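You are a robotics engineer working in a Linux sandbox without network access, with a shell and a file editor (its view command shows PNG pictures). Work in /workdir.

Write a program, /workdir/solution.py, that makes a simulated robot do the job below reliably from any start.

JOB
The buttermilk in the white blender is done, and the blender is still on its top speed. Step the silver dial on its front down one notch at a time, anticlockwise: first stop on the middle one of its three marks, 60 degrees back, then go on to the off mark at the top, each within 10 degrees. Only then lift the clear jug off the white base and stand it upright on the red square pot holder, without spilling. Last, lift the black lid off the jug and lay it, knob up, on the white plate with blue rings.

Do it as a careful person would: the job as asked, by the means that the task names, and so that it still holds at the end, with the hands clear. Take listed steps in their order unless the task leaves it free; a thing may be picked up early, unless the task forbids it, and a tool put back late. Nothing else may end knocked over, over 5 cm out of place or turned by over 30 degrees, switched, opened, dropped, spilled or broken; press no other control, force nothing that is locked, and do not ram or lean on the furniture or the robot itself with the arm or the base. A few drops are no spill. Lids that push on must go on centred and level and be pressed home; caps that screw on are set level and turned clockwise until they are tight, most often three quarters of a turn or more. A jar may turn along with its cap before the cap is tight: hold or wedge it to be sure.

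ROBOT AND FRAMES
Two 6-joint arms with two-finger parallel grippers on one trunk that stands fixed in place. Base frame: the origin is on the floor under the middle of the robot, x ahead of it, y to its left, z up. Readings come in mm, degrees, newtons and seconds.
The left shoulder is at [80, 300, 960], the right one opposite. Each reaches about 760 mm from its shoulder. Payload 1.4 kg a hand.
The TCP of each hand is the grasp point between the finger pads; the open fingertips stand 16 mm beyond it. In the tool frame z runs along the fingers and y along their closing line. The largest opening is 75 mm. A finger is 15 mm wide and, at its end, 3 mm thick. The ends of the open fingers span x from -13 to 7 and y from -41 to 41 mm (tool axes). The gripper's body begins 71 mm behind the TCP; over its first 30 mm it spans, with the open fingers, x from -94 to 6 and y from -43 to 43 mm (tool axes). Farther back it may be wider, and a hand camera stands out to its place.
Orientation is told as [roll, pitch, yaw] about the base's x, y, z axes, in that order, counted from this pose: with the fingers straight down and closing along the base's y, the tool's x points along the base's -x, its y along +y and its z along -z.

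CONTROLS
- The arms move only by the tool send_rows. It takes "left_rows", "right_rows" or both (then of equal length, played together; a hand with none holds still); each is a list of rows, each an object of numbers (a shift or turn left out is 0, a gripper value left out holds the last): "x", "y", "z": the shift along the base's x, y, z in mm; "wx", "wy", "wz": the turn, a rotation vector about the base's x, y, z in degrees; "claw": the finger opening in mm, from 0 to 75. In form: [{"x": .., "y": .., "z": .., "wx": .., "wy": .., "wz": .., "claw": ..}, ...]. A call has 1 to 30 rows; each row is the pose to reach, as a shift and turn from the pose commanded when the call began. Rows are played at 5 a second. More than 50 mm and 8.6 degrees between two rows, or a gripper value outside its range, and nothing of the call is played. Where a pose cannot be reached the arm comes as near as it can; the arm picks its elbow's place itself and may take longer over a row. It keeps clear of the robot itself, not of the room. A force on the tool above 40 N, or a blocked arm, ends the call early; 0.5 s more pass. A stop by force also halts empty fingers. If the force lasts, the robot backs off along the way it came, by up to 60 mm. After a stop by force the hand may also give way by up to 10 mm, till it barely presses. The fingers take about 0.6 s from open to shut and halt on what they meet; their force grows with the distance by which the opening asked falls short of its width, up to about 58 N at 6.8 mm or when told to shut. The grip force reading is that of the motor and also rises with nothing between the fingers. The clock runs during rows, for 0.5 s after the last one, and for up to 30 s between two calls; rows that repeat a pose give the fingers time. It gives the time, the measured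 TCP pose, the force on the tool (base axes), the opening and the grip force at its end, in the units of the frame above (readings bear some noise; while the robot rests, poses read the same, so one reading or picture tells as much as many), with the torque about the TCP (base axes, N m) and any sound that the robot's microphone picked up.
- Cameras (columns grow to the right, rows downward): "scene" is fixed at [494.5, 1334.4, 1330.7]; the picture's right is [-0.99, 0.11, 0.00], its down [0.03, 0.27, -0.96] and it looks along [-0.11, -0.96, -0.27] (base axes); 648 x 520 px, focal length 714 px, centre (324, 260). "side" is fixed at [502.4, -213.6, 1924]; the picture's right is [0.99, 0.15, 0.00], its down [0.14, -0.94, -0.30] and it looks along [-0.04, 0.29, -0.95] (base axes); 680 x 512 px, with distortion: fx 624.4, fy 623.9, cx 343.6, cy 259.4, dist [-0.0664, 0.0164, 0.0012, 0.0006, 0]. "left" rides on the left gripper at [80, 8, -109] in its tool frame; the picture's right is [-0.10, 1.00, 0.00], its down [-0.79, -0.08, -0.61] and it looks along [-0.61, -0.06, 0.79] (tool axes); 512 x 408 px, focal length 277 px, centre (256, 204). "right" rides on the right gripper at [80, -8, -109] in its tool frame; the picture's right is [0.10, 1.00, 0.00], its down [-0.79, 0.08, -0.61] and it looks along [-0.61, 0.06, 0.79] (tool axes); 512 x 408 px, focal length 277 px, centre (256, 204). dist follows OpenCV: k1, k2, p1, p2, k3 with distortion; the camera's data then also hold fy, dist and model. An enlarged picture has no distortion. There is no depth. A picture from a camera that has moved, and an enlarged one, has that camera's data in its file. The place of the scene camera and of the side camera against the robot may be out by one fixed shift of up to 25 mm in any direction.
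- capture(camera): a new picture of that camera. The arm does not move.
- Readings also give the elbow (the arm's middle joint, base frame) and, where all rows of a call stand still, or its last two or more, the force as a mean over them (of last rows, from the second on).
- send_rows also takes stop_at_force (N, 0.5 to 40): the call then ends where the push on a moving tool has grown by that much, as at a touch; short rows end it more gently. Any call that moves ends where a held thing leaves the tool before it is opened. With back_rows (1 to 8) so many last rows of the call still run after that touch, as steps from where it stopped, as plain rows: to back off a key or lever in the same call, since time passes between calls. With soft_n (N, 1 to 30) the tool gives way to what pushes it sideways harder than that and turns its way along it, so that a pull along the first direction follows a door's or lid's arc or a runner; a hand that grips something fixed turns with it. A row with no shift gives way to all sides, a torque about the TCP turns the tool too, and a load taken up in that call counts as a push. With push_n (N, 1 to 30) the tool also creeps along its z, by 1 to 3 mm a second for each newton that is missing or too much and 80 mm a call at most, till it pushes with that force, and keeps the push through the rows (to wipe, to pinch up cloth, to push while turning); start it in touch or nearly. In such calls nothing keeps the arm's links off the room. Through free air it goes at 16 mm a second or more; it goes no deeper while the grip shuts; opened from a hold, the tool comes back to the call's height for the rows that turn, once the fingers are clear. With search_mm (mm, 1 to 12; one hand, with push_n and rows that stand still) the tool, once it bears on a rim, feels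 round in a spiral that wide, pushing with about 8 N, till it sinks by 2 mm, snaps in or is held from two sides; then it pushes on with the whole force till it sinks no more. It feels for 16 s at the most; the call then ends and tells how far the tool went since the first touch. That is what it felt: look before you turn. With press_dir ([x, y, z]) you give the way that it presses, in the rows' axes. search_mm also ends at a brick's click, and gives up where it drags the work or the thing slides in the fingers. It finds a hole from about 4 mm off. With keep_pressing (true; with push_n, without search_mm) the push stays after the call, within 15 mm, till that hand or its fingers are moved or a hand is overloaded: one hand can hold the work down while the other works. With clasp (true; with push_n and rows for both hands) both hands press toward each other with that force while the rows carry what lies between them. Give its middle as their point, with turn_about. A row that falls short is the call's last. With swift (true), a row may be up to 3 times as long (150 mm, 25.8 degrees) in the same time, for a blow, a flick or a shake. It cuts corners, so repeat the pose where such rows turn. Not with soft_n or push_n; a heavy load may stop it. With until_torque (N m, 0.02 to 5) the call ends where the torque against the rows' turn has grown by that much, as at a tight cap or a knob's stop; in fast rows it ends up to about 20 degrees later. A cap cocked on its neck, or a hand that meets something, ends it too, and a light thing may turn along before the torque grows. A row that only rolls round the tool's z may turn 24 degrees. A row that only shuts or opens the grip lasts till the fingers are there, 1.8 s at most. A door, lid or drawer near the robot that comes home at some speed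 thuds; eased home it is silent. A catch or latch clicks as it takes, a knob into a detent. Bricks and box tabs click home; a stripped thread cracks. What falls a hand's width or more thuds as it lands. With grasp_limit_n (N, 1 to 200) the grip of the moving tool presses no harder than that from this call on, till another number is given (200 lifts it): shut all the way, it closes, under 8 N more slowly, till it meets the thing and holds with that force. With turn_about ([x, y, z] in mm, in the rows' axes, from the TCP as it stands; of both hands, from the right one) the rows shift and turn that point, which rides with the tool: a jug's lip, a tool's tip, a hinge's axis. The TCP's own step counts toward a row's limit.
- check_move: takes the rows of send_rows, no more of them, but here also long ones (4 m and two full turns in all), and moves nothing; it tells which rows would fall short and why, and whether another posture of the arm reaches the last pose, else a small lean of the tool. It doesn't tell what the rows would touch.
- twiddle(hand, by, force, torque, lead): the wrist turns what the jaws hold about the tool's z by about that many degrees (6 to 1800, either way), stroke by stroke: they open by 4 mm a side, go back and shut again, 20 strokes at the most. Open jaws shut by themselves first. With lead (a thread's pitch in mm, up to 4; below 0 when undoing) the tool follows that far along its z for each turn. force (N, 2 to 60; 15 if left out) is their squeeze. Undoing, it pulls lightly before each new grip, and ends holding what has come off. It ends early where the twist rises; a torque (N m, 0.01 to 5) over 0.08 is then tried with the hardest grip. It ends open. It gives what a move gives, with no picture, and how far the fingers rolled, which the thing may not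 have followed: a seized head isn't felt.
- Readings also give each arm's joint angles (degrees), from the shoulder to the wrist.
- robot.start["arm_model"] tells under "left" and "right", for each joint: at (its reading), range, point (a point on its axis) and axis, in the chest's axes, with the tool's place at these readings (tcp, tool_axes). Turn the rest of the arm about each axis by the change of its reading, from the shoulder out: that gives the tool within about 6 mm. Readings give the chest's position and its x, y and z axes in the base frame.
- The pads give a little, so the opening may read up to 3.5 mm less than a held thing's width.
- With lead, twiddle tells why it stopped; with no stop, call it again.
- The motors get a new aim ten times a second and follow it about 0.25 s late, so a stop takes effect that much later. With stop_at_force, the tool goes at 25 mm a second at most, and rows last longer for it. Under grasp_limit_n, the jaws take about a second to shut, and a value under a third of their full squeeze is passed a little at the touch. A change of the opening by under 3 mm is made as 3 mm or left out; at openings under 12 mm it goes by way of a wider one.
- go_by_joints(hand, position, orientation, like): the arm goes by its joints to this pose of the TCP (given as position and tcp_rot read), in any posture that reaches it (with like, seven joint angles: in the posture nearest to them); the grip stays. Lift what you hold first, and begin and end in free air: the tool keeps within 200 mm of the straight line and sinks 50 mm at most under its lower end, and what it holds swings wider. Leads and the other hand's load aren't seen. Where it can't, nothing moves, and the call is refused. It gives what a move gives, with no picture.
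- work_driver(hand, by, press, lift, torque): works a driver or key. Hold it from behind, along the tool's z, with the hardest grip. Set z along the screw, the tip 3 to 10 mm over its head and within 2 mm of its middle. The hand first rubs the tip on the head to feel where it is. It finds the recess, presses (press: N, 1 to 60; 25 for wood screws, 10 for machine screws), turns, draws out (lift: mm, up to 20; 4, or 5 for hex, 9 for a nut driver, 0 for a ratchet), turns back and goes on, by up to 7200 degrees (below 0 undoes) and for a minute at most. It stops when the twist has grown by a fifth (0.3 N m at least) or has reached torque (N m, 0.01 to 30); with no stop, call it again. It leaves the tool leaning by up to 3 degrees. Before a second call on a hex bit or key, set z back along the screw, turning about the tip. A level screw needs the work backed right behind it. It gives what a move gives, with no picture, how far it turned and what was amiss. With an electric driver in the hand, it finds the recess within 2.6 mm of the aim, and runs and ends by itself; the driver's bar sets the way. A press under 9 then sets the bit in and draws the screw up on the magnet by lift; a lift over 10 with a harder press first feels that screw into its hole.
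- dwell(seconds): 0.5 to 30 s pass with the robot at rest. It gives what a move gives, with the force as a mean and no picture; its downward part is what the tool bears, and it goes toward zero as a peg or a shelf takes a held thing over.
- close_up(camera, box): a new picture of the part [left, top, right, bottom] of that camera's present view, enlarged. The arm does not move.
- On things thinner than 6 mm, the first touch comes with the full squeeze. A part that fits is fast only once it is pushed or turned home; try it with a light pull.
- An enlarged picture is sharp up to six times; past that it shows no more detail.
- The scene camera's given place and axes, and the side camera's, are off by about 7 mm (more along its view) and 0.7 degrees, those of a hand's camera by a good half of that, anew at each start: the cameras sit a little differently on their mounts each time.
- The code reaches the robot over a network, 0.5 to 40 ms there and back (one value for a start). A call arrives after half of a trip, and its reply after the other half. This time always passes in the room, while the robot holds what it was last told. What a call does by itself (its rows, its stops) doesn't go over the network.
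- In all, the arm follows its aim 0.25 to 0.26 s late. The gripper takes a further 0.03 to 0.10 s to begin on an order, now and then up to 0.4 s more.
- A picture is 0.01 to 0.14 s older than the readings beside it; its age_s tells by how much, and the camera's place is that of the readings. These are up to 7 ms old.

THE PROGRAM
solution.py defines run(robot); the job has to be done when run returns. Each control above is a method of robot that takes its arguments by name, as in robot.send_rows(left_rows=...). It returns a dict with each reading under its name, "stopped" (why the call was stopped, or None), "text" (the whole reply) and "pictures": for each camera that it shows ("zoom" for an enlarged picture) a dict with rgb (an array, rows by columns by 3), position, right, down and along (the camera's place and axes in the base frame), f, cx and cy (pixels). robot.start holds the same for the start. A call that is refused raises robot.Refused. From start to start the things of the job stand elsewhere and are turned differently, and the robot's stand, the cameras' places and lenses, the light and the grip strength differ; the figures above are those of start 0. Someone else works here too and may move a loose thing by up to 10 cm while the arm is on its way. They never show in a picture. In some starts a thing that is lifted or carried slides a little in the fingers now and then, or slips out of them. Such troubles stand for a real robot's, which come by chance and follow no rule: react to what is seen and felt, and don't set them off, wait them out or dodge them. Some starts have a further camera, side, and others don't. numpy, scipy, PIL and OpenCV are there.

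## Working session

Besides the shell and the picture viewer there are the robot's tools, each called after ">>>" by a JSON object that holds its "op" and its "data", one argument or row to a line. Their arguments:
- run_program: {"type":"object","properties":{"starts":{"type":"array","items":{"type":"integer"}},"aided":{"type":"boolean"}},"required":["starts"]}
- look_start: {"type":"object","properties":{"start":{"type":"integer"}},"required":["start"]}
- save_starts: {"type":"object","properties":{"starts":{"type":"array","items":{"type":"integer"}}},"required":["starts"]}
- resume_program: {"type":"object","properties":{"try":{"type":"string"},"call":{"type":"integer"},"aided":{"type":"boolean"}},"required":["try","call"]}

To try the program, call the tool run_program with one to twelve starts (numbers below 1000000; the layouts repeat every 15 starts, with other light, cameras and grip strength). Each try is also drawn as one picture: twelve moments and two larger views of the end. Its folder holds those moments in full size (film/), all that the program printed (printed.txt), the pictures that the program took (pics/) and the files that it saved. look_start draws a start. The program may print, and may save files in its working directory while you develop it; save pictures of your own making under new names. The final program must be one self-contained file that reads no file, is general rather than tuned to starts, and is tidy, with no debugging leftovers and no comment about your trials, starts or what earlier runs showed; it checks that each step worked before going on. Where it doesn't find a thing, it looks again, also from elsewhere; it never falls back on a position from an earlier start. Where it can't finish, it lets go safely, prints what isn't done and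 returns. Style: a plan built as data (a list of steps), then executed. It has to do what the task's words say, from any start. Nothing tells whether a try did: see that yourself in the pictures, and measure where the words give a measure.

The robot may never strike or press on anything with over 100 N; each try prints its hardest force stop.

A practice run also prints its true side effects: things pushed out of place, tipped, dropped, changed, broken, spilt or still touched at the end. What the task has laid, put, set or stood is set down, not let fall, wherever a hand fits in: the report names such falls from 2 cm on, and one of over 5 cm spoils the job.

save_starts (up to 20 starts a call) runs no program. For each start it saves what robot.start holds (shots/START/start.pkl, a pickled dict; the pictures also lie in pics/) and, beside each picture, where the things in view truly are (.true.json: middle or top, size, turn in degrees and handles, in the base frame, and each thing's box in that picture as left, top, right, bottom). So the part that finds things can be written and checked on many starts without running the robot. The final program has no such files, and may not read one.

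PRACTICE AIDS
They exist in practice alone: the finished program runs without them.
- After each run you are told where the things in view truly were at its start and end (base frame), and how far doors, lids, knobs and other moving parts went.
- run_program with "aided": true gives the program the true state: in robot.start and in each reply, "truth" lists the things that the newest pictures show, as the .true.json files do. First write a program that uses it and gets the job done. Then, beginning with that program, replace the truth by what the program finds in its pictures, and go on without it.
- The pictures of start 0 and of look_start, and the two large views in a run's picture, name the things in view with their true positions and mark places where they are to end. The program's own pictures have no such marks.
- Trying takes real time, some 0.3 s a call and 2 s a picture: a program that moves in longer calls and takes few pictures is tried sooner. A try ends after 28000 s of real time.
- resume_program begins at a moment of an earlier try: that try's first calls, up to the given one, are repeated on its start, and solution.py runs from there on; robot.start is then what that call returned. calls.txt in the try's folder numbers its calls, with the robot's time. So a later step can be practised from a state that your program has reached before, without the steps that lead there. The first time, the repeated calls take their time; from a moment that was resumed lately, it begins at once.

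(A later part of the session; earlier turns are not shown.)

View /workdir/runs/025_start43/film.png

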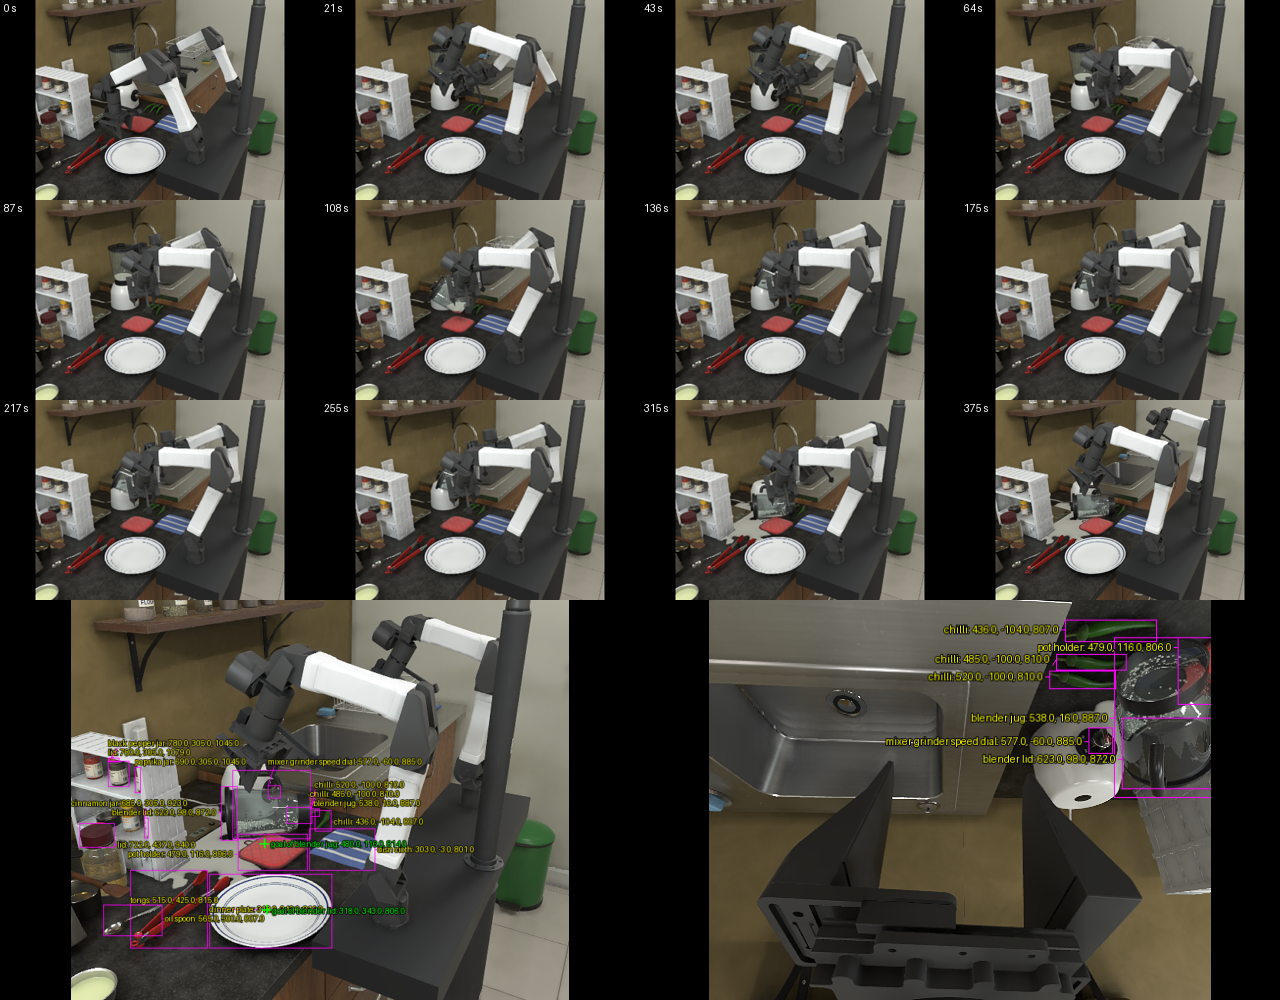

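```bash
cd /workdir && cat build.sh && wc -l src/*.py && cat src/a_head.py src/b_shapes.py src/d_arm.py
```

```text
#!/bin/bash
# ./build.sh [dev]
cd /workdir
python3 - "$1" <<'P'
import glob,sys
files=sorted(glob.glob('src/[a-y]*.py'))+(['src/z_dev.py'] if sys.argv[1]=='dev' else [])
open('solution.py','w').write('\n\n\n'.join(open(f).read().strip('\n') for f in files)+'\n')
P
python3 -c "import solution" && wc -l solution.py
   92 src/a_head.py
  107 src/b_shapes.py
  174 src/c_vision.py
  160 src/d_arm.py
  473 src/e_job.py
   70 src/z_dev.py
 1076 total
"""Switch the blender off, stand its jug on the pot holder and lay the lid on the plate.

Things are found by fitting their known outlines to the hand cameras' pictures. The arms are
soft and their readings are off by some degrees, so each grasp is aimed from close by, each
setting down is watched by the other hand's camera, and heights are found by touch.
Lengths are in mm and angles in degrees.
"""
from collections import namedtuple
from itertools import product

import cv2
import numpy as np
from scipy.ndimage import map_coordinates
from scipy.spatial.transform import Rotation

UP = np.array([0.0, 0.0, 1.0])
FINGERS_DOWN = np.diag([-1.0, 1.0, -1.0])


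class Trouble(Exception):
    """A step could not be finished."""


def require(condition, complaint):
    if not condition:
        raise Trouble(complaint)


# ---------------------------------------------------------------- geometry

def unit(vector):
    return np.asarray(vector, float) / np.linalg.norm(vector)


def rotation(vector):
    return Rotation.from_rotvec(np.asarray(vector, float), degrees=True).as_matrix()


def rotation_vector(matrix):
    return Rotation.from_matrix(matrix).as_rotvec(degrees=True)


def yawed(angle):
    return rotation(UP * angle)


def heading(vector):
    return np.degrees(np.arctan2(vector[1], vector[0]))


def level(vector):
    return np.array([vector[0], vector[1], 0.0])


def tool_turn(roll, pitch, yaw):
    return Rotation.from_euler("xyz", [roll, pitch, yaw], degrees=True).as_matrix() @ FINGERS_DOWN


def tool_angles(turn):
    return Rotation.from_matrix(turn @ FINGERS_DOWN.T).as_euler("xyz", degrees=True)


class Pose(namedtuple("Pose", "place turn")):
    """A frame: its origin and its rotation matrix."""

    def at(self, points):
        return np.asarray(points, float) @ self.turn.T + self.place

    def own(self, points):
        return (np.asarray(points, float) - self.place) @ self.turn

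    def moved(self, shift=(0, 0, 0), spin=(0, 0, 0)):
        return Pose(self.place + np.asarray(shift, float), rotation(spin) @ self.turn)

    def swung(self, pivot, spin):
        swing = rotation(spin)
        return Pose(pivot + swing @ (self.place - pivot), swing @ self.turn)

    def gap_to(self, other):
        return other.place - self.place, rotation_vector(other.turn @ self.turn.T)

    def path_to(self, other, longest, widest):
        """Even steps to the other pose, none longer or turning wider than this."""
        shift, spin = self.gap_to(other)
        count = int(max(np.linalg.norm(shift) / longest, np.linalg.norm(spin) / widest)) + 1
        return [self.moved(shift * share, spin * share) for share in np.arange(1, count + 1) / count]


def upright(place, yaw=0.0):
    return Pose(np.asarray(place, float), yawed(yaw))


# ---------------------------------------------------------------- shapes

LIGHT, WHITE, RED = 0, 1, 2

# A convex piece of a thing. sign: +1 where it is lighter (or redder) than what lies round it.
# kind: a "solid" hides other solids' edges, a "mark" lies on a surface, a "band" is the near
# side of an upright cylinder. keep picks the outline points that count.
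Part = namedtuple("Part", "points sign layer kind keep", defaults=(LIGHT, "solid", None))


def lathe(*profile):
    """Points of a body of revolution about z, from (radius, height) pairs."""
    angles = np.linspace(0, 2 * np.pi, 64, endpoint=False)
    return np.concatenate([np.c_[radius * np.cos(angles), radius * np.sin(angles), np.full(64, height)]
                           for radius, height in profile])


def rod(start, end, radius):
    ball = lathe(*((radius * np.cos(a), radius * np.sin(a)) for a in np.linspace(-1.3, 1.3, 7)))[::4]
    return np.r_[ball + start, ball + end]


def dark_band(radius, bottom, top, keep=None):
    return Part(np.array([[radius, 0, bottom], [radius, 0, top]], float), -1, kind="band", keep=keep)


def rounded_square(half, corner, height):
    ring = lathe((corner, height))
    return ring + (half - corner) * np.sign(ring) * [1, 1, 0]


def finger(side, opening, root):
    """A finger in the tool frame, from its tip back to root: (z, far edge's x, thickness)."""
    z, x, thickness = root
    corners = [(6.5, 0, 16), (-6.7, 0, 16), (6.5, 2.6, 16), (-6.7, 2.6, 16),
               (6.5, 0, z), (x, 0, z), (6.5, thickness, z)]
    return (np.array(corners) + [0, opening / 2, 0]) * [1, side, 1]


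def fingertips(opening):
    def near_tip(points):
        return (points[:, 2] > -10) | ((points[:, 2] > -30) & (np.abs(points[:, 1]) < opening / 2 + 0.5))
    return [Part(finger(side, opening, (-34, -40.8, 11.7)), -1, keep=near_tip) for side in (1, -1)]


GRIPPER_BODY = np.array(list(product((-60, 6), (-60, 60), (-66, -100))), float)
HAND_CORNERS = np.array([(0, -27, 16), (0, 27, 16), (0, -45, -70), (0, 45, -70), (95, -30, -110), (95, 15, -110)])
FINGER_CORNER = np.array([6.5, 0, 16])


class Lens:
    """A hand camera in its tool frame; error is how far it truly sits from its given place."""

    def __init__(self, picture, tool):
        self.place = tool.own(picture["position"])
        self.axes = np.array([picture["right"], picture["down"], picture["along"]]) @ tool.turn
        self.focal = picture["f"]
        self.centre = np.array([picture["cx"], picture["cy"]])
        self.size = np.array(picture["rgb"].shape[1::-1])
        self.error = np.zeros(3)

    def project(self, points):
        local = (points - self.place - self.error) @ self.axes.T
        return self.focal * local[..., :2] / np.maximum(local[..., 2:], 1.0) + self.centre

    def mask(self, opening):
        mask = np.zeros(self.size[::-1], np.uint8)
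        if opening is not None:
            for piece in [finger(side, opening, (-66, -63, 23)) for side in (1, -1)] + [GRIPPER_BODY]:
                cv2.fillConvexPoly(mask, cv2.convexHull(self.project(piece).astype(np.int32)), 1)
        return cv2.dilate(mask, np.ones((13, 13), np.uint8)) > 0


# Each thing's own frame stands on the middle of its foot. The blender's dial faces -x, and the
# jug's handle points to -y.
DIAL_AXIS = unit([1, 0, -0.06])
DIAL = Pose(np.array([-81.5, 0, 84.4]), np.array([np.cross([0, 1, 0], -DIAL_AXIS), [0, 1, 0], -DIAL_AXIS]).T)
BLADE_HEIGHT = 24
BASE_RADIUS, BASE_HEIGHT = 85, 150
DISC = [Part(DIAL.at(lathe((35.8, 0), (35.8, -5))), -1, kind="mark")]
BLENDER = DISC + [Part(lathe((85, 12), (84.4, 40), (81.8, 90), (77.4, 115), (61, 149)), 1, WHITE,
                       keep=lambda points: points[:, 2] < 143)]

HANDLE_LINE = [(0, -74, 77.5), (0, -99, 88.8), (0, -108, 102.5), (0, -108, 168), (0, -99, 178.3), (0, -78, 182)]
HANDLE_GRIP = np.array([0, -108, 116.0])
HANDLE = [Part(rod(start, end, 8.7), -1, keep=lambda points: points[:, 1] < -77)
          for start, end in zip(HANDLE_LINE, HANDLE_LINE[1:])]
HANDLE_BEND = [part._replace(keep=lambda points: (points[:, 1] < -77) & (points[:, 2] < 145)) for part in HANDLE[:3]]
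COLLAR = [dark_band(50, 0, 31.5)]
JUG = COLLAR + HANDLE
JUG_MASS_CENTRE = np.array([0, -8, 88.0])
LID_SEAT = 193

KNOB_FOOT = 28
CAP = Part(lathe((73.5, 13), (73.5, 22), (70.5, 25), (25, KNOB_FOOT)), -1)
KNOB = Part(lathe((25, KNOB_FOOT), (25, 36), (22, 39)), -1)
LID = [CAP, KNOB, dark_band(73.5, 13, 22, keep=lambda points: points[:, 2] > 21.9), dark_band(25, KNOB_FOOT, 36)]
# Over the plate only the lid's lower edge shows against white; on it, that edge is lost in shadow.
LID_FOOT = [CAP._replace(keep=lambda points: points[:, 2] < 21), Part(lathe((62, 0), (63, 12)), -1)]
LID_TOP = [CAP._replace(keep=lambda points: points[:, 2] > 21), KNOB]

POT_HOLDER = [Part(np.r_[rounded_square(73, 34.5, 4), rounded_square(73, 34.5, 7)], 1, RED)]
POT_HOLDER_TOP = 11
PLATE = [Part(lathe((130, 22.4), (130, 24)), 1, WHITE)]
PLATE_WELL = 4


# ---------------------------------------------------------------- arms

JOINT_STIFFNESS = np.array([80, 80, 80, 10, 10, 10.0])  # N m per radian
USEFUL_ELBOW = (20, 162)
HELD_UP = 35  # a lag behind the aim that friction alone does not explain
WIDE_OPEN = 75


class Chain:
    """An arm's six joints."""

    def __init__(self, model, chest):
        moving = np.linalg.norm(model["axis"], axis=1) > 0.5
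        self.rest, self.limits, points, axes = (np.array(model[key], float)[moving]
                                                for key in ("at", "range", "point", "axis"))
        self.points, self.axes = chest.at(points), axes @ chest.turn.T
        turn = Rotation.from_matrix(chest.turn @ np.transpose(model["tool_axes"])).as_matrix()
        self.tool = Pose(chest.at(model["tcp"]), turn)

    def forward(self, angles):
        """The tool's pose, with a point and the direction of each joint's axis."""
        link, points, axes = upright((0, 0, 0)), [], []
        for point, axis, change in zip(self.points, self.axes, angles - self.rest):
            points.append(link.at(point))
            axes.append(link.turn @ unit(axis))
            link = link.swung(points[-1], axes[-1] * change)
        return Pose(link.at(self.tool.place), link.turn @ self.tool.turn), np.array(points), np.array(axes)

    def solve(self, goal):
        """The angles that come nearest to the goal, and by how much they miss it."""
        angles = self.rest
        for _ in range(40):
            tool, points, axes = self.forward(angles)
            miss = np.r_[tool.gap_to(goal)] * [1, 1, 1, 3, 3, 3]
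            if np.abs(miss).max() < 0.05:
                break
            slopes = np.c_[np.radians(np.cross(axes, tool.place - points)), 3 * axes]
            change = np.linalg.solve(slopes @ slopes.T + 0.05 * np.eye(6), slopes @ miss)
            angles = np.clip(angles + change * min(1, 20 / np.abs(change).max()), *self.limits.T)
        return angles, np.linalg.norm(miss)

    def margin(self, *goals):
        """The least room that any joint has left at these goals; below zero if out of reach."""
        def room(angles, miss):
            return min(*(angles - self.limits[:, 0]), *(self.limits[:, 1] - angles),
                       angles[2] - USEFUL_ELBOW[0], USEFUL_ELBOW[1] - angles[2]) - miss
        return min(room(*self.solve(goal)) for goal in goals)

    def braced(self, goal, mass_centre, weight):
        """The pose to command so that the soft joints, under this load, sag to the goal."""
        angles, _ = self.solve(goal)
        tool, points, axes = self.forward(angles)
        torques = np.cross(axes, tool.at(mass_centre) - points) @ UP * weight / 1000
        return self.forward(angles + np.degrees(torques / JOINT_STIFFNESS))[0]


class Arm:
    """One arm with its gripper and camera. aim is the pose last commanded."""

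    def __init__(self, robot, readings, side):
        self.robot, self.readings, self.side = robot, readings, side
        chest = Pose(np.array(readings["chest position"]), np.transpose(readings["chest axes"]))
        self.chain = Chain(readings["arm_model"][side], chest)
        self.shoulder = self.chain.points[1]
        self.aim = self.pose
        self.lens = Lens(readings["pictures"][side], self.pose)
        self.finger_pictures = [readings["pictures"][side]["rgb"]]

    @property
    def pose(self):
        return Pose(np.array(self.readings[self.side + "_position"], float),
                    tool_turn(*self.readings[self.side + "_tcp_rot"]))

    @property
    def opening(self):
        return self.readings[self.side + "_grip_width"]

    @property
    def gripping(self):
        return self.readings[self.side + "_finger_force"] > 5

    def order(self, control, aim, **arguments):
        try:
            reply = control(**arguments)
        except self.robot.Refused as refusal:
            raise Trouble(f"the {self.side} arm refused: {refusal}") from refusal
        self.readings.update(reply)
        self.aim = self.pose if reply["stopped"] else aim
        if reply["stopped"]:
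            raise Trouble(f"the {self.side} arm stopped: {reply['stopped']}")

    def play(self, aims, claw=None, **options):
        grip = {} if claw is None else {"claw": float(claw)}
        for first in range(0, len(aims), 30):
            part = aims[first:first + 30]
            rows = [dict(zip(("x", "y", "z", "wx", "wy", "wz"), np.r_[self.aim.gap_to(aim)].tolist()), **grip)
                    for aim in part]
            self.order(self.robot.send_rows, part[-1], **{self.side + "_rows": rows}, **options)

    def move(self, goal, claw=None, pace=35):
        self.play(self.aim.path_to(goal, pace, 7), claw)

    def reach(self, goal, stride=30):
        """Go to the goal in strides, each making up for what the soft joints have fallen short by."""
        for waypoint in self.pose.path_to(goal, stride, 15) + [goal] * 3:
            shift, spin = self.pose.gap_to(waypoint)
            if np.linalg.norm(shift) > 1.5 or np.linalg.norm(spin) > 0.8:
                self.move(self.aim.moved(shift, spin), pace=15)
            require(np.linalg.norm(self.aim.place - self.pose.place) < HELD_UP, f"the {self.side} hand is held up")

    def leap(self, aim):
        """Go by the joints, which unlike rows bears any lag behind the aim."""
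        self.order(self.robot.go_by_joints, aim, hand=self.side, position=aim.place.tolist(),
                   orientation=tool_angles(aim.turn).tolist(), like=self.readings[self.side + "_joint angles"])

    def wait(self, seconds):
        self.order(self.robot.dwell, self.aim, seconds=seconds)

    def grip(self, force, width, name):
        self.play([self.aim] * 2, 0, grasp_limit_n=force)
        require(abs(self.opening - width) < 5, f"the fingers missed the {name}")

    def release(self, claw):
        self.play([self.aim] * 3, claw)

    def back_off(self):
        self.move(self.aim.moved(-65 * self.aim.turn[:, 2]), pace=15)

    def facing(self, eye, point):
        """The tool's pose that puts its camera at eye, with the point in the part clear of the fingers."""
        sight = np.subtract(point, eye)
        pitch = np.degrees(np.arcsin(unit(sight)[2])) + 75
        turn = tool_turn(0, -pitch, heading(sight))
        return Pose(np.array(eye) - turn @ self.lens.place, turn)

    def look(self):
        picture = self.robot.capture(camera=self.side)["pictures"][self.side]
        if self.opening > WIDE_OPEN - 0.5 and len(self.finger_pictures) < 4:
            self.calibrate(picture)
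        return View(picture, self.pose, self.lens, self.opening)

    def calibrate(self, picture):
        """Find the camera's true place from the fingertips, the one thing dark in all pictures."""
        self.finger_pictures.append(picture["rgb"])
        self.lens.error = np.zeros(3)
        view = View({**picture, "rgb": np.max(self.finger_pictures, 0)}, self.pose, self.lens, None)
        fit = locate(view, fingertips(WIDE_OPEN), [self.pose], (10, 10, 10), (0, 0, 0), 2)
        if fit.support > 0.5:
            self.lens.error = -self.pose.own(fit.pose.place)

    def zoom(self, points, margin):
        """An enlarged view of these points and so many mm round them."""
        local = self.pose.own(np.vstack(points))
        pixels = self.lens.project(local)
        border = margin * self.lens.focal / np.linalg.norm(local - self.lens.place, axis=1, keepdims=True)
        low, high = (pixels - border).min(0), (pixels + border).max(0)
        half = self.lens.size / 2 * np.clip(((high - low) / self.lens.size).max(), 1 / 6, 0.99)
        middle = np.clip((low + high) / 2, half, self.lens.size - half)
        reply = self.robot.close_up(camera=self.side, box=np.r_[middle - half, middle + half].astype(int).tolist())
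        return View(reply["pictures"]["zoom"], self.pose, self.lens, self.opening)
```

```bash
cd /workdir && cat src/c_vision.py src/z_dev.py
```

```text
# ---------------------------------------------------------------- vision

Sighting = namedtuple("Sighting", "pose support")


class View:
    """A hand camera's picture, with the part that the hand's own gripper hides."""

    def __init__(self, picture, tool, lens, opening):
        self.eye = picture["position"] + tool.turn @ lens.error
        self.axes = np.array([picture["right"], picture["down"], picture["along"]])
        self.focal = picture["f"]
        self.centre = np.array([picture["cx"], picture["cy"]])
        self.tool, self.lens = tool, lens
        self.hidden = lens.mask(opening)
        rgb = cv2.GaussianBlur(picture["rgb"].astype(np.float32), (0, 0), 0.7)
        most, least = rgb.max(2), rgb.min(2)
        redness = (rgb[..., 0] - rgb[..., 1:].max(2)) / (rgb.sum(2) + 30)
        self.layers = np.stack([most + 1.5 * (most - least), least, 1000 * np.clip(redness - 0.04, 0, 0.1)])
        self.size = np.array(rgb.shape[1::-1])
        self.covered = np.zeros(rgb.shape[:2], np.uint8)

    def project(self, points):
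        local = (points - self.eye) @ self.axes.T
        return self.focal * local[..., :2] / np.maximum(local[..., 2:], 1.0) + self.centre

    def scale(self, point):
        """Pixels per mm at this point."""
        return self.focal / max((point - self.eye) @ self.axes[2], 40.0)

    def cover(self, points):
        """Leave out what lies behind the convex body with these corners."""
        cv2.fillConvexPoly(self.covered, cv2.convexHull(self.project(points).astype(np.int32)), 1)

    def shows(self, points):
        pixels = np.clip(self.project(points), 0, self.size - 1).astype(int)
        inside = ((pixels > 2) & (pixels < self.size - 3)).all(-1)
        whole = np.clip(self.lens.project(self.tool.own(points)), 0, self.lens.size - 1).astype(int)
        return inside & ~self.hidden[whole[..., 1], whole[..., 0]] & (self.covered[pixels[..., 1], pixels[..., 0]] == 0)

    def read(self, layer, pixels, order=1):
        layer = np.broadcast_to(layer, pixels.shape[:-1])
        return map_coordinates(self.layers, [layer, pixels[..., 1] - 0.5, pixels[..., 0] - 0.5],
                               order=order, mode="nearest")

    def contrast(self, edges, pixels, reach, order=1):
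        """The step across each edge, the expected way round: plain, and relative to the light."""
        inner, outer = pixels - edges.normals * reach, pixels + edges.normals * reach
        inside, outside = self.read(edges.layers, inner, order), self.read(edges.layers, outer, order)
        step = edges.signs * (inside - outside)
        return step, step / (np.abs(inside) + np.abs(outside) + 30)


Edges = namedtuple("Edges", "points normals layers signs")


def border(view, part, pose):
    """The corners of a part's outline, in order, in the thing's own frame."""
    if part.kind == "band":
        (radius, _, bottom), (_, _, top) = part.points
        eye = pose.own(view.eye)
        angles = np.radians(heading(eye)) + np.linspace(-1, 1, 21) * np.arccos(
            min(1.0, radius / np.hypot(*eye[:2])))
        arc = radius * np.c_[np.cos(angles), np.sin(angles), np.zeros(21)]
        return np.r_[arc + UP * bottom, arc[::-1] + UP * top]
    pixels = view.project(pose.at(part.points)).astype(np.float32)
    return part.points[cv2.convexHull(pixels, returnPoints=False)[:, 0]]


def outline(view, shape, pose, spacing):
    """Evenly spaced points on the shape's outline, with their outward normals in the picture."""
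    borders = [border(view, part, pose) for part in shape]
    polygons = [view.project(pose.at(corners)).astype(np.float32) for corners in borders]
    columns = []
    for part, corners, polygon in zip(shape, borders, polygons):
        sides = np.roll(corners, -1, 0) - corners
        lengths = np.linalg.norm(sides, axis=1) + 1e-6
        ends = np.cumsum(lengths)
        along = np.arange(spacing / 2, ends[-1], spacing)
        index = np.searchsorted(ends, along)
        points = corners[index] + sides[index] * (1 - (ends[index] - along) / lengths[index])[:, None]
        normals = (np.roll(polygon, -1, 0) - polygon)[index][:, ::-1] * [1, -1]
        normals /= np.linalg.norm(normals, axis=1, keepdims=True) + 1e-9
        normals *= np.sign(cv2.contourArea(polygon, oriented=True))
        keep = np.ones(len(points), bool) if part.keep is None else part.keep(points)
        beside = view.project(pose.at(points)) + normals
        for other, cover in zip(shape, polygons):
            if other is not part and other.kind == part.kind == "solid":
                keep &= np.array([cv2.pointPolygonTest(cover, tuple(p), False) < 0 for p in beside], bool)
        columns.append((points[keep], normals[keep], np.full(keep.sum(), part.layer),
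                        np.full(keep.sum(), part.sign)))
    return Edges(*map(np.concatenate, zip(*columns)))


def search(view, shape, pose, spread, step, count):
    """The best few places, within a box of this half size, for the outline to lie on edges."""
    edges = outline(view, shape, pose, 1.8 * step)
    shifts = np.array(list(product(*(np.arange(-(half // step), half // step + 1) * step for half in spread))))
    shifts = shifts @ pose.turn.T
    points = pose.at(edges.points) + shifts[:, None]
    shown = view.shows(points)
    _, strength = view.contrast(edges, view.project(points), 0.8 * step * view.scale(pose.place), 0)
    scores = (np.clip(strength / 0.2, -0.5, 1) * shown).sum(1) / (shown.sum(1) + 0.25 * len(edges.points) + 1)
    found = []
    for _ in range(count):
        best = np.argmax(scores)
        found.append(Sighting(pose.moved(shifts[best]), scores[best]))
        scores = np.where(np.linalg.norm(shifts - shifts[best], axis=1) > 2.9 * step, scores, -1)
    return found


def refine(view, shape, pose, prior, leeway, reach):
    """Pull the outline onto the nearest edges. leeway: how far shift and turn may leave the prior."""
    frame = np.kron(np.eye(2), prior.turn)
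    stiffness = frame @ np.diag(np.maximum(leeway, 1e-3) ** -2.0) @ frame.T
    support = 0.0
    for window in reach * np.linspace(1, 0.25, 14):
        scale = view.scale(pose.place)
        edges = outline(view, shape, pose, reach / 2)
        total = len(edges.points)
        edges = Edges(*(column[view.shows(pose.at(edges.points))] for column in edges))
        if len(edges.points) < 20:
            return Sighting(pose, 0.0)
        pixels = view.project(pose.at(edges.points))
        width = max(2.5, window * scale)
        offsets = np.linspace(-width, width, 41)
        probes = pixels + offsets[:, None, None] * edges.normals
        step, strength = np.mean([view.contrast(edges, probes, max(1.0, gap * scale))
                                  for gap in (0.4, 1.0, 2.0)], 0)
        best = np.argmax(step * np.exp(-0.4 * (offsets[:, None] / width) ** 2), 0)
        misses, strength = offsets[best], strength[best, np.arange(len(best))]
        weights = np.clip(strength / 0.15, 0, 1) ** 2 / (1 + (2.5 * misses / width) ** 2) ** 2
        weights *= 12 / len(misses) / max(0.5, 0.3 * scale) ** 2
        slopes = np.stack([((view.project(pose.moved(nudge[:3], nudge[3:]).at(edges.points)) - pixels)
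                            * edges.normals).sum(1) for nudge in np.eye(6)], 1)
        change = np.linalg.solve(slopes.T * weights @ slopes + stiffness,
                                 slopes.T * weights @ misses + stiffness @ np.r_[pose.gap_to(prior)])
        pose = pose.moved(change[:3], change[3:])
        found = (strength > 0.06) & (np.abs(misses) < max(1.5, 1.2 * scale))
        support = found.sum() / max(len(found), 0.45 * total)
    return Sighting(pose, support)


def locate(view, shape, guesses, spread, sway, step=5.0):
    """The best fit near any of the guesses: within spread (mm) and about sway (degrees) of it."""
    tries = [(sighting, guess) for guess in guesses for sighting in search(view, shape, guess, spread, step, 3)]
    tries.sort(key=lambda entry: -entry[0].support)
    fits = [refine(view, shape, sighting.pose, guess, np.r_[spread, sway], 1.3 * step)
            for sighting, guess in tries[:5]]
    return max(fits, key=lambda fit: fit.support, default=Sighting(None, 0.0))


def dial_angle(view, blender):
    """How far clockwise from the off mark the dial's blade points, and how plainly it shows."""
    def read(angles, along, across, height):
        turn = np.radians(angles)[:, None, None]
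        up = along * np.cos(turn) - across * np.sin(turn)
        right = along * np.sin(turn) + across * np.cos(turn)
        points = np.stack([up, -right, np.full(up.shape, height)], -1)
        return view.read(WHITE, view.project(blender.at(DIAL.at(points))))

    tilts = np.arange(-12, 12.1, 0.5)
    along, across = np.meshgrid(np.arange(24, 32.1, 0.5), np.arange(-3, 3.1, 0.5))
    ink = sum((read(tilts + mark, along, across, 0) * np.exp(-(across / 2.5) ** 2)).mean((1, 2))
              for mark in (0, 60, 120))
    angles = np.arange(-30, 150, 0.5)
    along, across = np.meshgrid(np.arange(-15, 15.1, 0.5), np.arange(-7, 7.1, 0.25))
    profiles = np.log(read(angles, along, across, BLADE_HEIGHT) + 20).mean(2)
    lines = (np.diff(profiles) ** 2).sum(1)
    best = np.argmax(lines)
    rivals = lines[np.abs((angles - angles[best] + 90) % 180 - 90) > 15]
    return angles[best] - tilts[np.argmax(ink)], lines[best] / rivals.max()


# ---------------------------------------------------------------- dev only
import pickle, traceback, time, builtins, os
np.set_printoptions(suppress=True, precision=1, linewidth=220)
_LOG, _FITS, _STATE = [], [], {}
def dbg(*a): open('dbg.txt', 'a').write(' '.join(map(str, a)) + '\n')
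def print(*a): builtins.print(*a); dbg('PRINT', *a)
class _Spy:
    def __init__(s, r): s.r = r; s.start = r.start; s.Refused = r.Refused; s.last = dict(r.start)
    def __getattr__(s, name):
        def call(**kw):
            r = getattr(s.r, name)(**kw); s.last.update(r); _LOG.append((name, _STATE.get('step', ''), kw, dict(r)))
            h = kw.get('hand') or kw.get('camera') or ('left' if 'left_rows' in kw else 'right' if 'right_rows' in kw else None)
            L = s.last; line = f"[{len(_LOG)}] t={L['clock']} {name} {h or ''}"
            if h in ('left', 'right') and 'camera' not in kw:
                line += f" p={L[h+'_position']} r={L[h+'_tcp_rot']} F={L[h+'_wrist_force']} w={L[h+'_grip_width']} g={L[h+'_finger_force']} q={np.array(L[h+'_joint angles'])[[0,1,3,4,5,6]]}"
                c = _STATE['job'].carry if 'job' in _STATE else None
                if c is not None and c.arm.side == h: line += f" foot={Pose(np.array(L[h+'_position']), tool_turn(*L[h+'_tcp_rot'])).at(c.foot)}"
            line += ' '.join([''] + [l for l in r['text'].split('\n') if 'heard' in l.lower()]) + (f" STOPPED {r['stopped']}" if r['stopped'] else '')
            if _STATE.get('reach'): line += f" to_go {_STATE['reach'][1].place - L[h+'_position']}"
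            dbg(line)
            tr = r.get('truth')
            if tr and 'camera' in kw:
                for t in (tr['things'] if isinstance(tr, dict) else tr):
                    if t['name'] in ('blender jug', 'blender lid', 'pot holder', 'dinner plate', 'mixer grinder speed dial'):
                        dbg('      TRUE', t['name'], t['centre'], 'tilt', t.get('tilt'), 'yaw', t.get('yaw'), 'z', t.get('foot_top_z'), t.get('now', ''), t.get('handles', ''))
            return r
        return call
_NAMES = {id(v): k for k, v in list(globals().items()) if isinstance(v, list) and v and isinstance(v[0], Part)}
_locate, _view_init, _dial_angle = locate, View.__init__, dial_angle
def _vi(self, picture, tool, lens, opening):
    _view_init(self, picture, tool, lens, opening); self.rgb = picture['rgb']; self.call = len(_LOG); self.opening = opening
View.__init__ = _vi
def locate(view, shape, guesses, spread, sway, step=5.0):
    t = time.time(); s = _locate(view, shape, guesses, spread, sway, step); name = _NAMES.get(id(shape), 'TIPS')
    if s.pose is not None:
        d = s.pose.place - guesses[0].place if len(guesses) == 1 else ''
        dbg(f"    fit {name} {s.support:.2f} at {s.pose.place} moved {d} rot {rotation_vector(s.pose.turn) if name != 'TIPS' else -guesses[0].own(s.pose.place)} {time.time()-t:.1f}s")
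        _FITS.append(dict(call=view.call, name=name, pose=tuple(s.pose), support=s.support, guesses=[tuple(g) for g in guesses], spread=spread, sway=sway, step=step, error=view.lens.error.copy(), tool=tuple(view.tool), opening=view.opening, stage=_STATE.get('step')))
    return s
def dial_angle(view, blender):
    a = _dial_angle(view, blender); dbg('    dial', np.array(a)); return a
def _traced(f):
    def g(job, *a):
        _STATE.update(step=f.__name__, job=job); dbg('==', f.__name__, *[getattr(x, 'name', x) for x in a]); return f(job, *a)
    return g
PLAN = [(goal, [(_traced(s[0]), *s[1:]) for s in steps]) for goal, steps in PLAN]
RECOVERY = [(_traced(s[0]), *s[1:]) for s in RECOVERY]
_reach = Arm.reach
def reach(a, goal, stride=30):
    _STATE['reach'] = (a, goal); _reach(a, goal, stride); _STATE['reach'] = None
    dbg(f'    reached miss {a.pose.place - goal.place} lag {a.aim.place - a.pose.place}')
Arm.reach = reach
SNAP = True
_bear = Carry.bear
def _snap(c):
    if SNAP and c.cargo is THE_JUG:
        tool = c.arm.pose; guess = Pose(c.place, tool.turn @ c.grasp.turn.T @ c.pose.turn)
        s = _locate(c.arm.look(), JUG, [guess], (15, 6, 15), (8, 8, 8), 3)
        dbg(f"    in hand {s.support:.2f} handle at {tool.own(s.pose.at(HANDLE_GRIP))} turned {rotation_vector(guess.turn.T @ s.pose.turn)}")
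def bear(c, aim, *a):
    if not hasattr(c, 'n'): c.n = 0; _snap(c)
    _bear(c, aim, *a); c.n += 1; dbg(f"      aim {aim.place} lag {c.place - aim.place}")
    if c.n % 8 == 0: _snap(c)
Carry.bear = bear
_run = run
def run(robot):
    spy = _Spy(robot)
    try: _run(spy)
    except Exception: print(traceback.format_exc())
    pickle.dump((dict(robot.start), _LOG), open('log.pkl', 'wb')); pickle.dump(_FITS, open('fits.pkl', 'wb'))
```

```bash
cd /workdir && sed -n 1,380p src/e_job.py
```

```text
# ---------------------------------------------------------------- finding and watching

COUNTER = 800
SURE, LIKELY = 0.7, 0.55

# A thing on the counter, the hand that looks for it, and its lookouts as (eye, point looked at).
Landmark = namedtuple("Landmark", "name shape yaws sway least side lookouts")
THE_BLENDER = Landmark("blender", BLENDER, (0,), (5, 5, 10), SURE, "right", [
    ((270, -100, 1020), (620, -60, 900)), ((280, -250, 1060), (660, -120, 900)), ((280, -10, 1060), (660, 0, 900))])
THE_POT_HOLDER = Landmark("pot holder", POT_HOLDER, (0, 30, 60), (6, 6, 20), SURE, "left", [
    ((230, 370, 1070), (510, 110, 810)), ((240, 340, 1130), (520, -30, 810)), ((240, 380, 1130), (540, 260, 810))])
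THE_PLATE = Landmark("plate", PLATE, (0,), (6, 6, 0), SURE, "right", [
    ((300, -160, 1100), (340, 350, 810)), ((280, -130, 1160), (440, 400, 810)), ((300, -130, 1160), (270, 400, 810))])
THE_FALLEN_LID = Landmark("lid", LID, (0,), (8, 8, 0), LIKELY, "left", [
    ((220, 400, 1070), (370, 320, 810)), ((230, 370, 1070), (450, 190, 810)), ((230, 300, 1070), (440, 430, 810))])


class Astray(Trouble):
    """A thing is not, or no longer, where it should be."""


def scan(view, landmark):
    """The best fit of the landmark on all the counter that this view shows."""
    cells = np.array(list(product(range(250, 850, 100), range(-400, 601, 100), [COUNTER])), float)
    guesses = [upright(cell, yaw) for cell in cells[view.shows(cells + 30 * UP)] for yaw in landmark.yaws]
    return locate(view, landmark.shape, guesses, (56, 56, 56), landmark.sway, 8)


def search_for(arm, landmark):
    """Look from one lookout after another. Gives the landmark's pose and where it was seen from."""
    for eye, point in landmark.lookouts:
        arm.leap(arm.facing(eye, point))
        arm.wait(0.5)
        pose, support = scan(arm.look(), landmark)
        if support > landmark.least:
            return pose, eye
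    raise Trouble(f"the {landmark.name} is nowhere to be seen")


def seek(arm, shape, guesses, sway, viewpoints, claw):
    """Look near the guesses from one viewpoint after another. Gives the pose, or None."""
    for viewpoint in viewpoints:
        arm.move(viewpoint, claw)
        pose, support = locate(arm.look(), shape, guesses, (40, 40, 40), sway, 4)
        if support > LIKELY:
            return pose
    return None


def sight(view, name, shape, guess, spread, sway, step=4):
    """A closer fit of a thing that has been found before."""
    pose, support = locate(view, shape, [guess], spread, sway, step)
    require(support > LIKELY, f"the {name} is not where it was seen")
    return pose


class Watch:
    """A hand that keeps its camera on the landmark on which the other hand sets something down."""

    def __init__(self, arm, landmark):
        self.arm, self.landmark = arm, landmark
        self.find()

    def find(self):
        arm, landmark = self.arm, self.landmark
        self.pose, eye = search_for(arm, landmark)
        arm.leap(arm.facing(eye, self.pose.place + 25 * UP))
        arm.wait(0.5)
        self.pose = sight(arm.zoom(self.rim, 30), landmark.name, landmark.shape, self.pose, (24, 24, 24), landmark.sway)

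    @property
    def rim(self):
        return self.pose.at(self.landmark.shape[0].points)

    @property
    def frame(self):
        """The landmark's place, with axes that are level as the landmark shows the counter to be."""
        return Pose(self.pose.place, rotation(np.degrees(np.cross(UP, self.pose.turn[:, 2]))))

    def confirm(self, view):
        pose, support = locate(view, self.landmark.shape, [self.pose], (12, 12, 0), (0, 0, self.landmark.sway[2]), 4)
        if support < SURE:
            raise Astray(f"the {self.landmark.name} has been moved")
        self.pose = pose

    def spot(self, cargo, offset, landed):
        """The cargo's offset from the landmark, expected about here. None if it does not show."""
        shape, spread = (cargo.standing, (24, 24, 2)) if landed else (cargo.hanging, (40, 40, 40))
        guess = Pose(self.frame.at(level(offset) + cargo.seat * UP if landed else offset), self.frame.turn)
        view = self.arm.zoom([*self.rim, *guess.at(lathe((cargo.radius, 0), (cargo.radius, 35)))], 30)
        pose, support = locate(view, shape, [guess], spread, (4, 4, 0), 4)
        view.cover((pose if support > LIKELY else guess).at(lathe((cargo.radius, -5), (cargo.radius + 15, 200))))
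        self.confirm(view)
        return self.frame.own(pose.place) if support > LIKELY else None


# ---------------------------------------------------------------- carrying

Cargo = namedtuple("Cargo", [
    "name",
    "hanging", "standing", "radius",  # what the watching hand sees of it
    "weight", "mass_centre",          # in N, and in its own frame
    "width", "claw",                  # of the part gripped, and the opening that lets it go
    "droop",                          # how far its load rolls the hand beyond the readings
    "pace", "lift",                   # the longest step of its carry, and the carry's height
    "seat",                           # its foot's height over the counter at the end
    "heights",                        # where its way down pauses for a look
    "touch"])                         # the lag that tells of its landing
THE_JUG = Cargo("jug", COLLAR, COLLAR, radius=56, weight=9.6, mass_centre=JUG_MASS_CENTRE, width=17, claw=38,
                droop=2, pace=25, lift=70, seat=POT_HOLDER_TOP, heights=(110, 45), touch=26)
THE_LID = Cargo("lid", LID_FOOT, LID_TOP, radius=76, weight=1.0, mass_centre=20 * UP, width=50, claw=WIDE_OPEN,
                droop=0, pace=200, lift=45, seat=PLATE_WELL, heights=(45, 25), touch=9)

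HEAVY = 4
FULL_GRIP = 200


class Carry:
    """A thing in a hand. Places are those of its foot; swing is its yaw since it was gripped."""

    def __init__(self, arm, cargo, pose):
        arm.grip(FULL_GRIP, cargo.width, cargo.name)
        self.arm, self.cargo, self.pose = arm, cargo, pose
        self.grasp = arm.pose
        self.foot = self.grasp.own(pose.place)
        self.mass_centre = self.grasp.own(pose.at(cargo.mass_centre))
        self.aim = upright(pose.place)
        self.lags = []

    @property
    def place(self):
        return self.arm.pose.at(self.foot)

    @property
    def held(self):
        return self.arm.opening > self.cargo.width / 2

    @property
    def lag(self):
        """How far above its aim the thing hangs in free air."""
        return np.mean(self.lags) if self.lags else 0.0

    def tool_for(self, aim, droop=0.0):
        turn = aim.turn @ rotation(self.pose.turn[:, 0] * droop) @ self.grasp.turn
        return Pose(aim.place - turn @ self.foot, turn)

    def bear(self, aim, share=1.0):
        """Aim the hand so that, with this share of the thing's weight on it, the thing is at aim."""
        tool = self.tool_for(aim, share * self.cargo.droop)
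        move = self.arm.leap if self.cargo.weight > HEAVY else self.arm.move
        move(self.arm.chain.braced(tool, self.mass_centre, share * self.cargo.weight))
        self.aim = aim
        if abs(self.arm.opening - self.cargo.width) > 4:
            self.arm.wait(1)
        require(self.held, f"the {self.cargo.name} slipped out of the fingers")

    def go(self, place, swing=None):
        """Carry it in short steps. The arm's friction leaves it within a band about each aim."""
        goal = Pose(place - UP * self.lag, self.aim.turn if swing is None else yawed(swing))
        for aim in self.aim.path_to(goal, self.cargo.pace, 8):
            self.bear(aim)
            if self.place[2] > self.pose.place[2] + 15:
                self.lags.append(self.place[2] - aim.place[2])

    def take_weight(self):
        for share in (0.45, 0.9):
            self.bear(self.aim, share)

    def rise(self):
        """Go up till the foot is well clear of where the thing stood."""
        top = self.pose.place[2] + self.cargo.lift
        self.go(level(self.aim.place) + UP * top)
        for _ in range(5):
            if self.place[2] > top - self.cargo.touch:
                return
            self.bear(self.aim.moved(20 * UP))
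        raise Trouble(f"the {self.cargo.name} does not come up")

    def land(self):
        """Lower it till the hand no longer follows its aim."""
        for _ in range(24):
            self.bear(self.aim.moved(-UP * self.cargo.touch / 3))
            if self.place[2] - self.aim.place[2] > self.lag + self.cargo.touch:
                return
        raise Trouble(f"the {self.cargo.name} meets nothing to stand on")

    def let_go(self):
        """Hand over the weight and open. Gives the thing's pose."""
        for share in (0.5, 0.0):
            self.bear(Pose(self.place, self.aim.turn), share)
        rest = Pose(self.place, self.aim.turn @ self.pose.turn)
        self.arm.release(self.cargo.claw)
        return rest


# ---------------------------------------------------------------- the job

DIAL_TOLERANCE = 5
ON_TARGET = 18
ATTEMPTS = 4


class Job:
    """The steps. What a hand has found is kept in terms of that hand's own readings."""

    def __init__(self, robot):
        readings = dict(robot.start)
        self.arms = {side: Arm(robot, readings, side) for side in ("left", "right")}
        self.left, self.right = self.arms.values()
        self.blender = self.jug = self.lid = self.watch = self.carry = None
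        self.target = None  # the watched landmark's place, for the hand that carries

    def rest(self, *sides):
        for side in sides:
            arm = self.arms[side]
            arm.move(Pose(np.array([340, np.sign(arm.shoulder[1]) * 320, 1110]), tool_turn(0, -30, 0)), WIDE_OPEN)

    def find_blender(self):
        if self.blender is None:
            self.blender, _ = search_for(self.right, THE_BLENDER)

    # The dial

    def read_dial(self):
        view = self.right.zoom([self.blender.at(DIAL.place)], 62)
        self.blender = sight(view, "dial", DISC, self.blender, (24, 24, 24), (0, 0, 0))
        angle, clarity = dial_angle(view, self.blender)
        require(clarity > 2, "the dial cannot be read")
        return angle

    def dial_grasp(self, roll, distance=0):
        tool = Pose(self.blender.at(DIAL.at((4, 0, 21 + distance))), self.blender.turn @ tool_turn(0, -57, 0))
        return tool.swung(self.blender.at(DIAL.place), self.blender.turn @ DIAL_AXIS * roll)

    def turn_dial(self, mark):
        arm = self.right
        arm.move(self.dial_grasp(0, 75), 55)
        excess = np.clip(self.read_dial() - mark, -65, 65)
        if abs(excess) <= DIAL_TOLERANCE:
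            return
        arm.reach(self.dial_grasp(excess / 2, 45))
        self.read_dial()
        arm.reach(self.dial_grasp(excess / 2), 8)
        arm.grip(25, 33, "dial")
        centre, axis = self.blender.at(DIAL.place), self.blender.turn @ DIAL_AXIS
        arm.play([arm.aim.swung(centre, -axis * angle) for angle in np.linspace(0, excess, 14)[1:]])
        arm.release(55)
        arm.move(arm.aim.moved(-55 * axis), pace=15)

    def check_dial(self, mark):
        self.right.wait(2)
        require(abs(self.read_dial() - mark) <= DIAL_TOLERANCE, "the dial is off its mark")

    # Taking the jug and the lid

    def find_jug(self):
        if self.jug is None:
            self.jug = Pose(self.blender.at(BASE_HEIGHT * UP), self.blender.turn)
        guesses = [self.jug.moved(spin=UP * yaw) for yaw in (-15, 0, 15)]
        viewpoints = [Pose(self.jug.at(place), self.jug.turn @ tool_turn(0, -70, 0))
                      for place in ((-150, -120, 120), (-170, -170, 170), (-190, -80, 150))]
        pose = seek(self.right, JUG, guesses, (2, 2, 10), viewpoints, THE_JUG.claw)
        require(pose is not None, "the jug is nowhere to be seen")
        self.jug = pose

    def handle_grasp(self, pitch, distance=0):
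        return Pose(self.jug.at(HANDLE_GRIP + (4 - distance, 0, 0)), self.jug.turn @ tool_turn(0, -pitch, 5))

    def take_jug(self):
        arm = self.right
        pitch = max((85, 90), key=lambda pitch: min(5, arm.chain.margin(self.handle_grasp(pitch).moved(70 * UP))))
        arm.reach(self.handle_grasp(pitch, 70))
        self.jug = sight(arm.look(), "handle", HANDLE_BEND, self.jug, (4, 18, 18), (1, 0.5, 0), 3)
        arm.reach(self.handle_grasp(pitch, 35), 12)
        self.jug = sight(arm.look(), "handle", HANDLE_BEND, self.jug, (3, 8, 8), (0, 0, 0), 2)
        arm.reach(self.handle_grasp(pitch), 8)
        self.carry = Carry(arm, THE_JUG, self.jug)

    def knob_grasp(self, pitch, back=0, up=0):
        yaw = heading(self.lid.place - self.left.shoulder)
        turn = self.lid.turn @ tool_turn(0, -pitch, yaw)
        corner = self.lid.at(yawed(yaw) @ (-back, 0, KNOB_FOOT + 1.5 + up))
        return Pose(corner - turn @ FINGER_CORNER, turn)

    def knob_pitch(self):
        def room(pitch):
            return min(8, self.left.chain.margin(self.knob_grasp(pitch, up=55)))
        return max((35, 40, 45, 50, 55), key=room)

    def seek_lid(self):
        pitch = self.knob_pitch()
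        viewpoints = [self.knob_grasp(pitch, 90, 75), self.knob_grasp(pitch - 12, 50, 90)]
        return seek(self.left, LID, [self.lid], (5, 5, 0), viewpoints, WIDE_OPEN)

    def find_lid(self):
        """Look where the lid was left, and failing that all over the counter."""
        pose = self.seek_lid()
        if pose is None:
            self.rest("left")
            self.lid, _ = search_for(self.left, THE_FALLEN_LID)
            pose = self.seek_lid()
        require(pose is not None, "the lid is nowhere to be seen")
        self.lid = pose

    def take_lid(self):
        arm, pitch = self.left, self.knob_pitch()
        arm.reach(self.knob_grasp(pitch, 30, 25))
        self.lid = sight(arm.look(), "lid", LID, self.lid, (15, 15, 15), (2, 2, 0), 3)
        arm.reach(self.knob_grasp(pitch, 0, 8), 10)
        self.lid = sight(arm.look(), "lid", LID, self.lid, (6, 6, 6), (1, 1, 0), 2)
        arm.reach(self.knob_grasp(pitch), 4)
        self.carry = Carry(arm, THE_LID, self.lid)

    # Carrying and setting down

    def watch_over(self, landmark):
        self.watch = Watch(self.arms[landmark.side], landmark)
        self.target = level(self.watch.pose.place) + COUNTER * UP

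    def relate_to_blender(self):
        """Put the target in the right hand's terms, by way of the blender that both hands see."""
        seen, support = scan(self.left.look(), THE_BLENDER)
        offset = seen.own(self.watch.pose.place) if support > SURE else self.blender.own(self.target)
        self.target = self.blender.at(level(offset))

    def best_swing(self):
        """The swing that leaves most room to the joints, and between the hand and the blender."""
        carry, arm = self.carry, self.carry.arm
        natural = heading(self.target - arm.shoulder) - heading(carry.pose.place - arm.shoulder)

        def merit(swing):
            tool = carry.tool_for(upright(self.target + carry.cargo.seat * UP, swing))
            above = tool.moved(UP * (carry.place - self.target))
            room = min(12, arm.chain.margin(tool, tool.moved(-60 * tool.turn[:, 2]), above))
            if carry.cargo is THE_JUG:
                gaps = np.linalg.norm((tool.at(HAND_CORNERS) - self.blender.place)[:, :2], axis=1) - BASE_RADIUS
                room = min(room, (gaps.min() - 10) / 3)
            return room - abs(swing - natural) / 15
        return max(range(-60, 81, 10), key=merit)

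    def carry_over(self):
        carry = self.carry
        carry.rise()
        carry.go(level(self.target) + UP * (carry.pose.place[2] + carry.cargo.lift), self.best_swing())

    def lift(self):
        self.carry.take_weight()
        self.carry_over()

    def measure(self, landed=False):
        """The cargo's offset from its seat, as the watching hand sees it."""
        carry = self.carry
        carry.arm.wait(0.5)
        offset = self.watch.spot(carry.cargo, carry.place - self.target, landed)
        if offset is not None:
            self.target = carry.place - offset
        return carry.place - self.target - carry.cargo.seat * UP

    def lower(self):
        carry, cargo = self.carry, self.carry.cargo
        self.watch.confirm(self.watch.arm.zoom(self.watch.rim, 30))
        for height in cargo.heights + cargo.heights[-1:] * 3:
            carry.go(self.target + UP * (cargo.seat + height))
            miss = level(self.measure())
            if height == cargo.heights[-1] and np.linalg.norm(miss) < 8:
                break
        carry.bear(carry.aim.moved(-miss))
        carry.land()
        if np.linalg.norm(self.measure(landed=True)) > ON_TARGET:
            raise Astray(f"the {cargo.name} has come down beside its place")

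    def set_down(self):
        """Bring the cargo down on the landmark, and follow the landmark if it is moved meanwhile."""
        for _ in range(ATTEMPTS):
            try:
                return self.lower()
            except Astray as trouble:
                print(f"Looking again: {trouble}.")
            self.carry.rise()
            before = self.watch.pose.place
```

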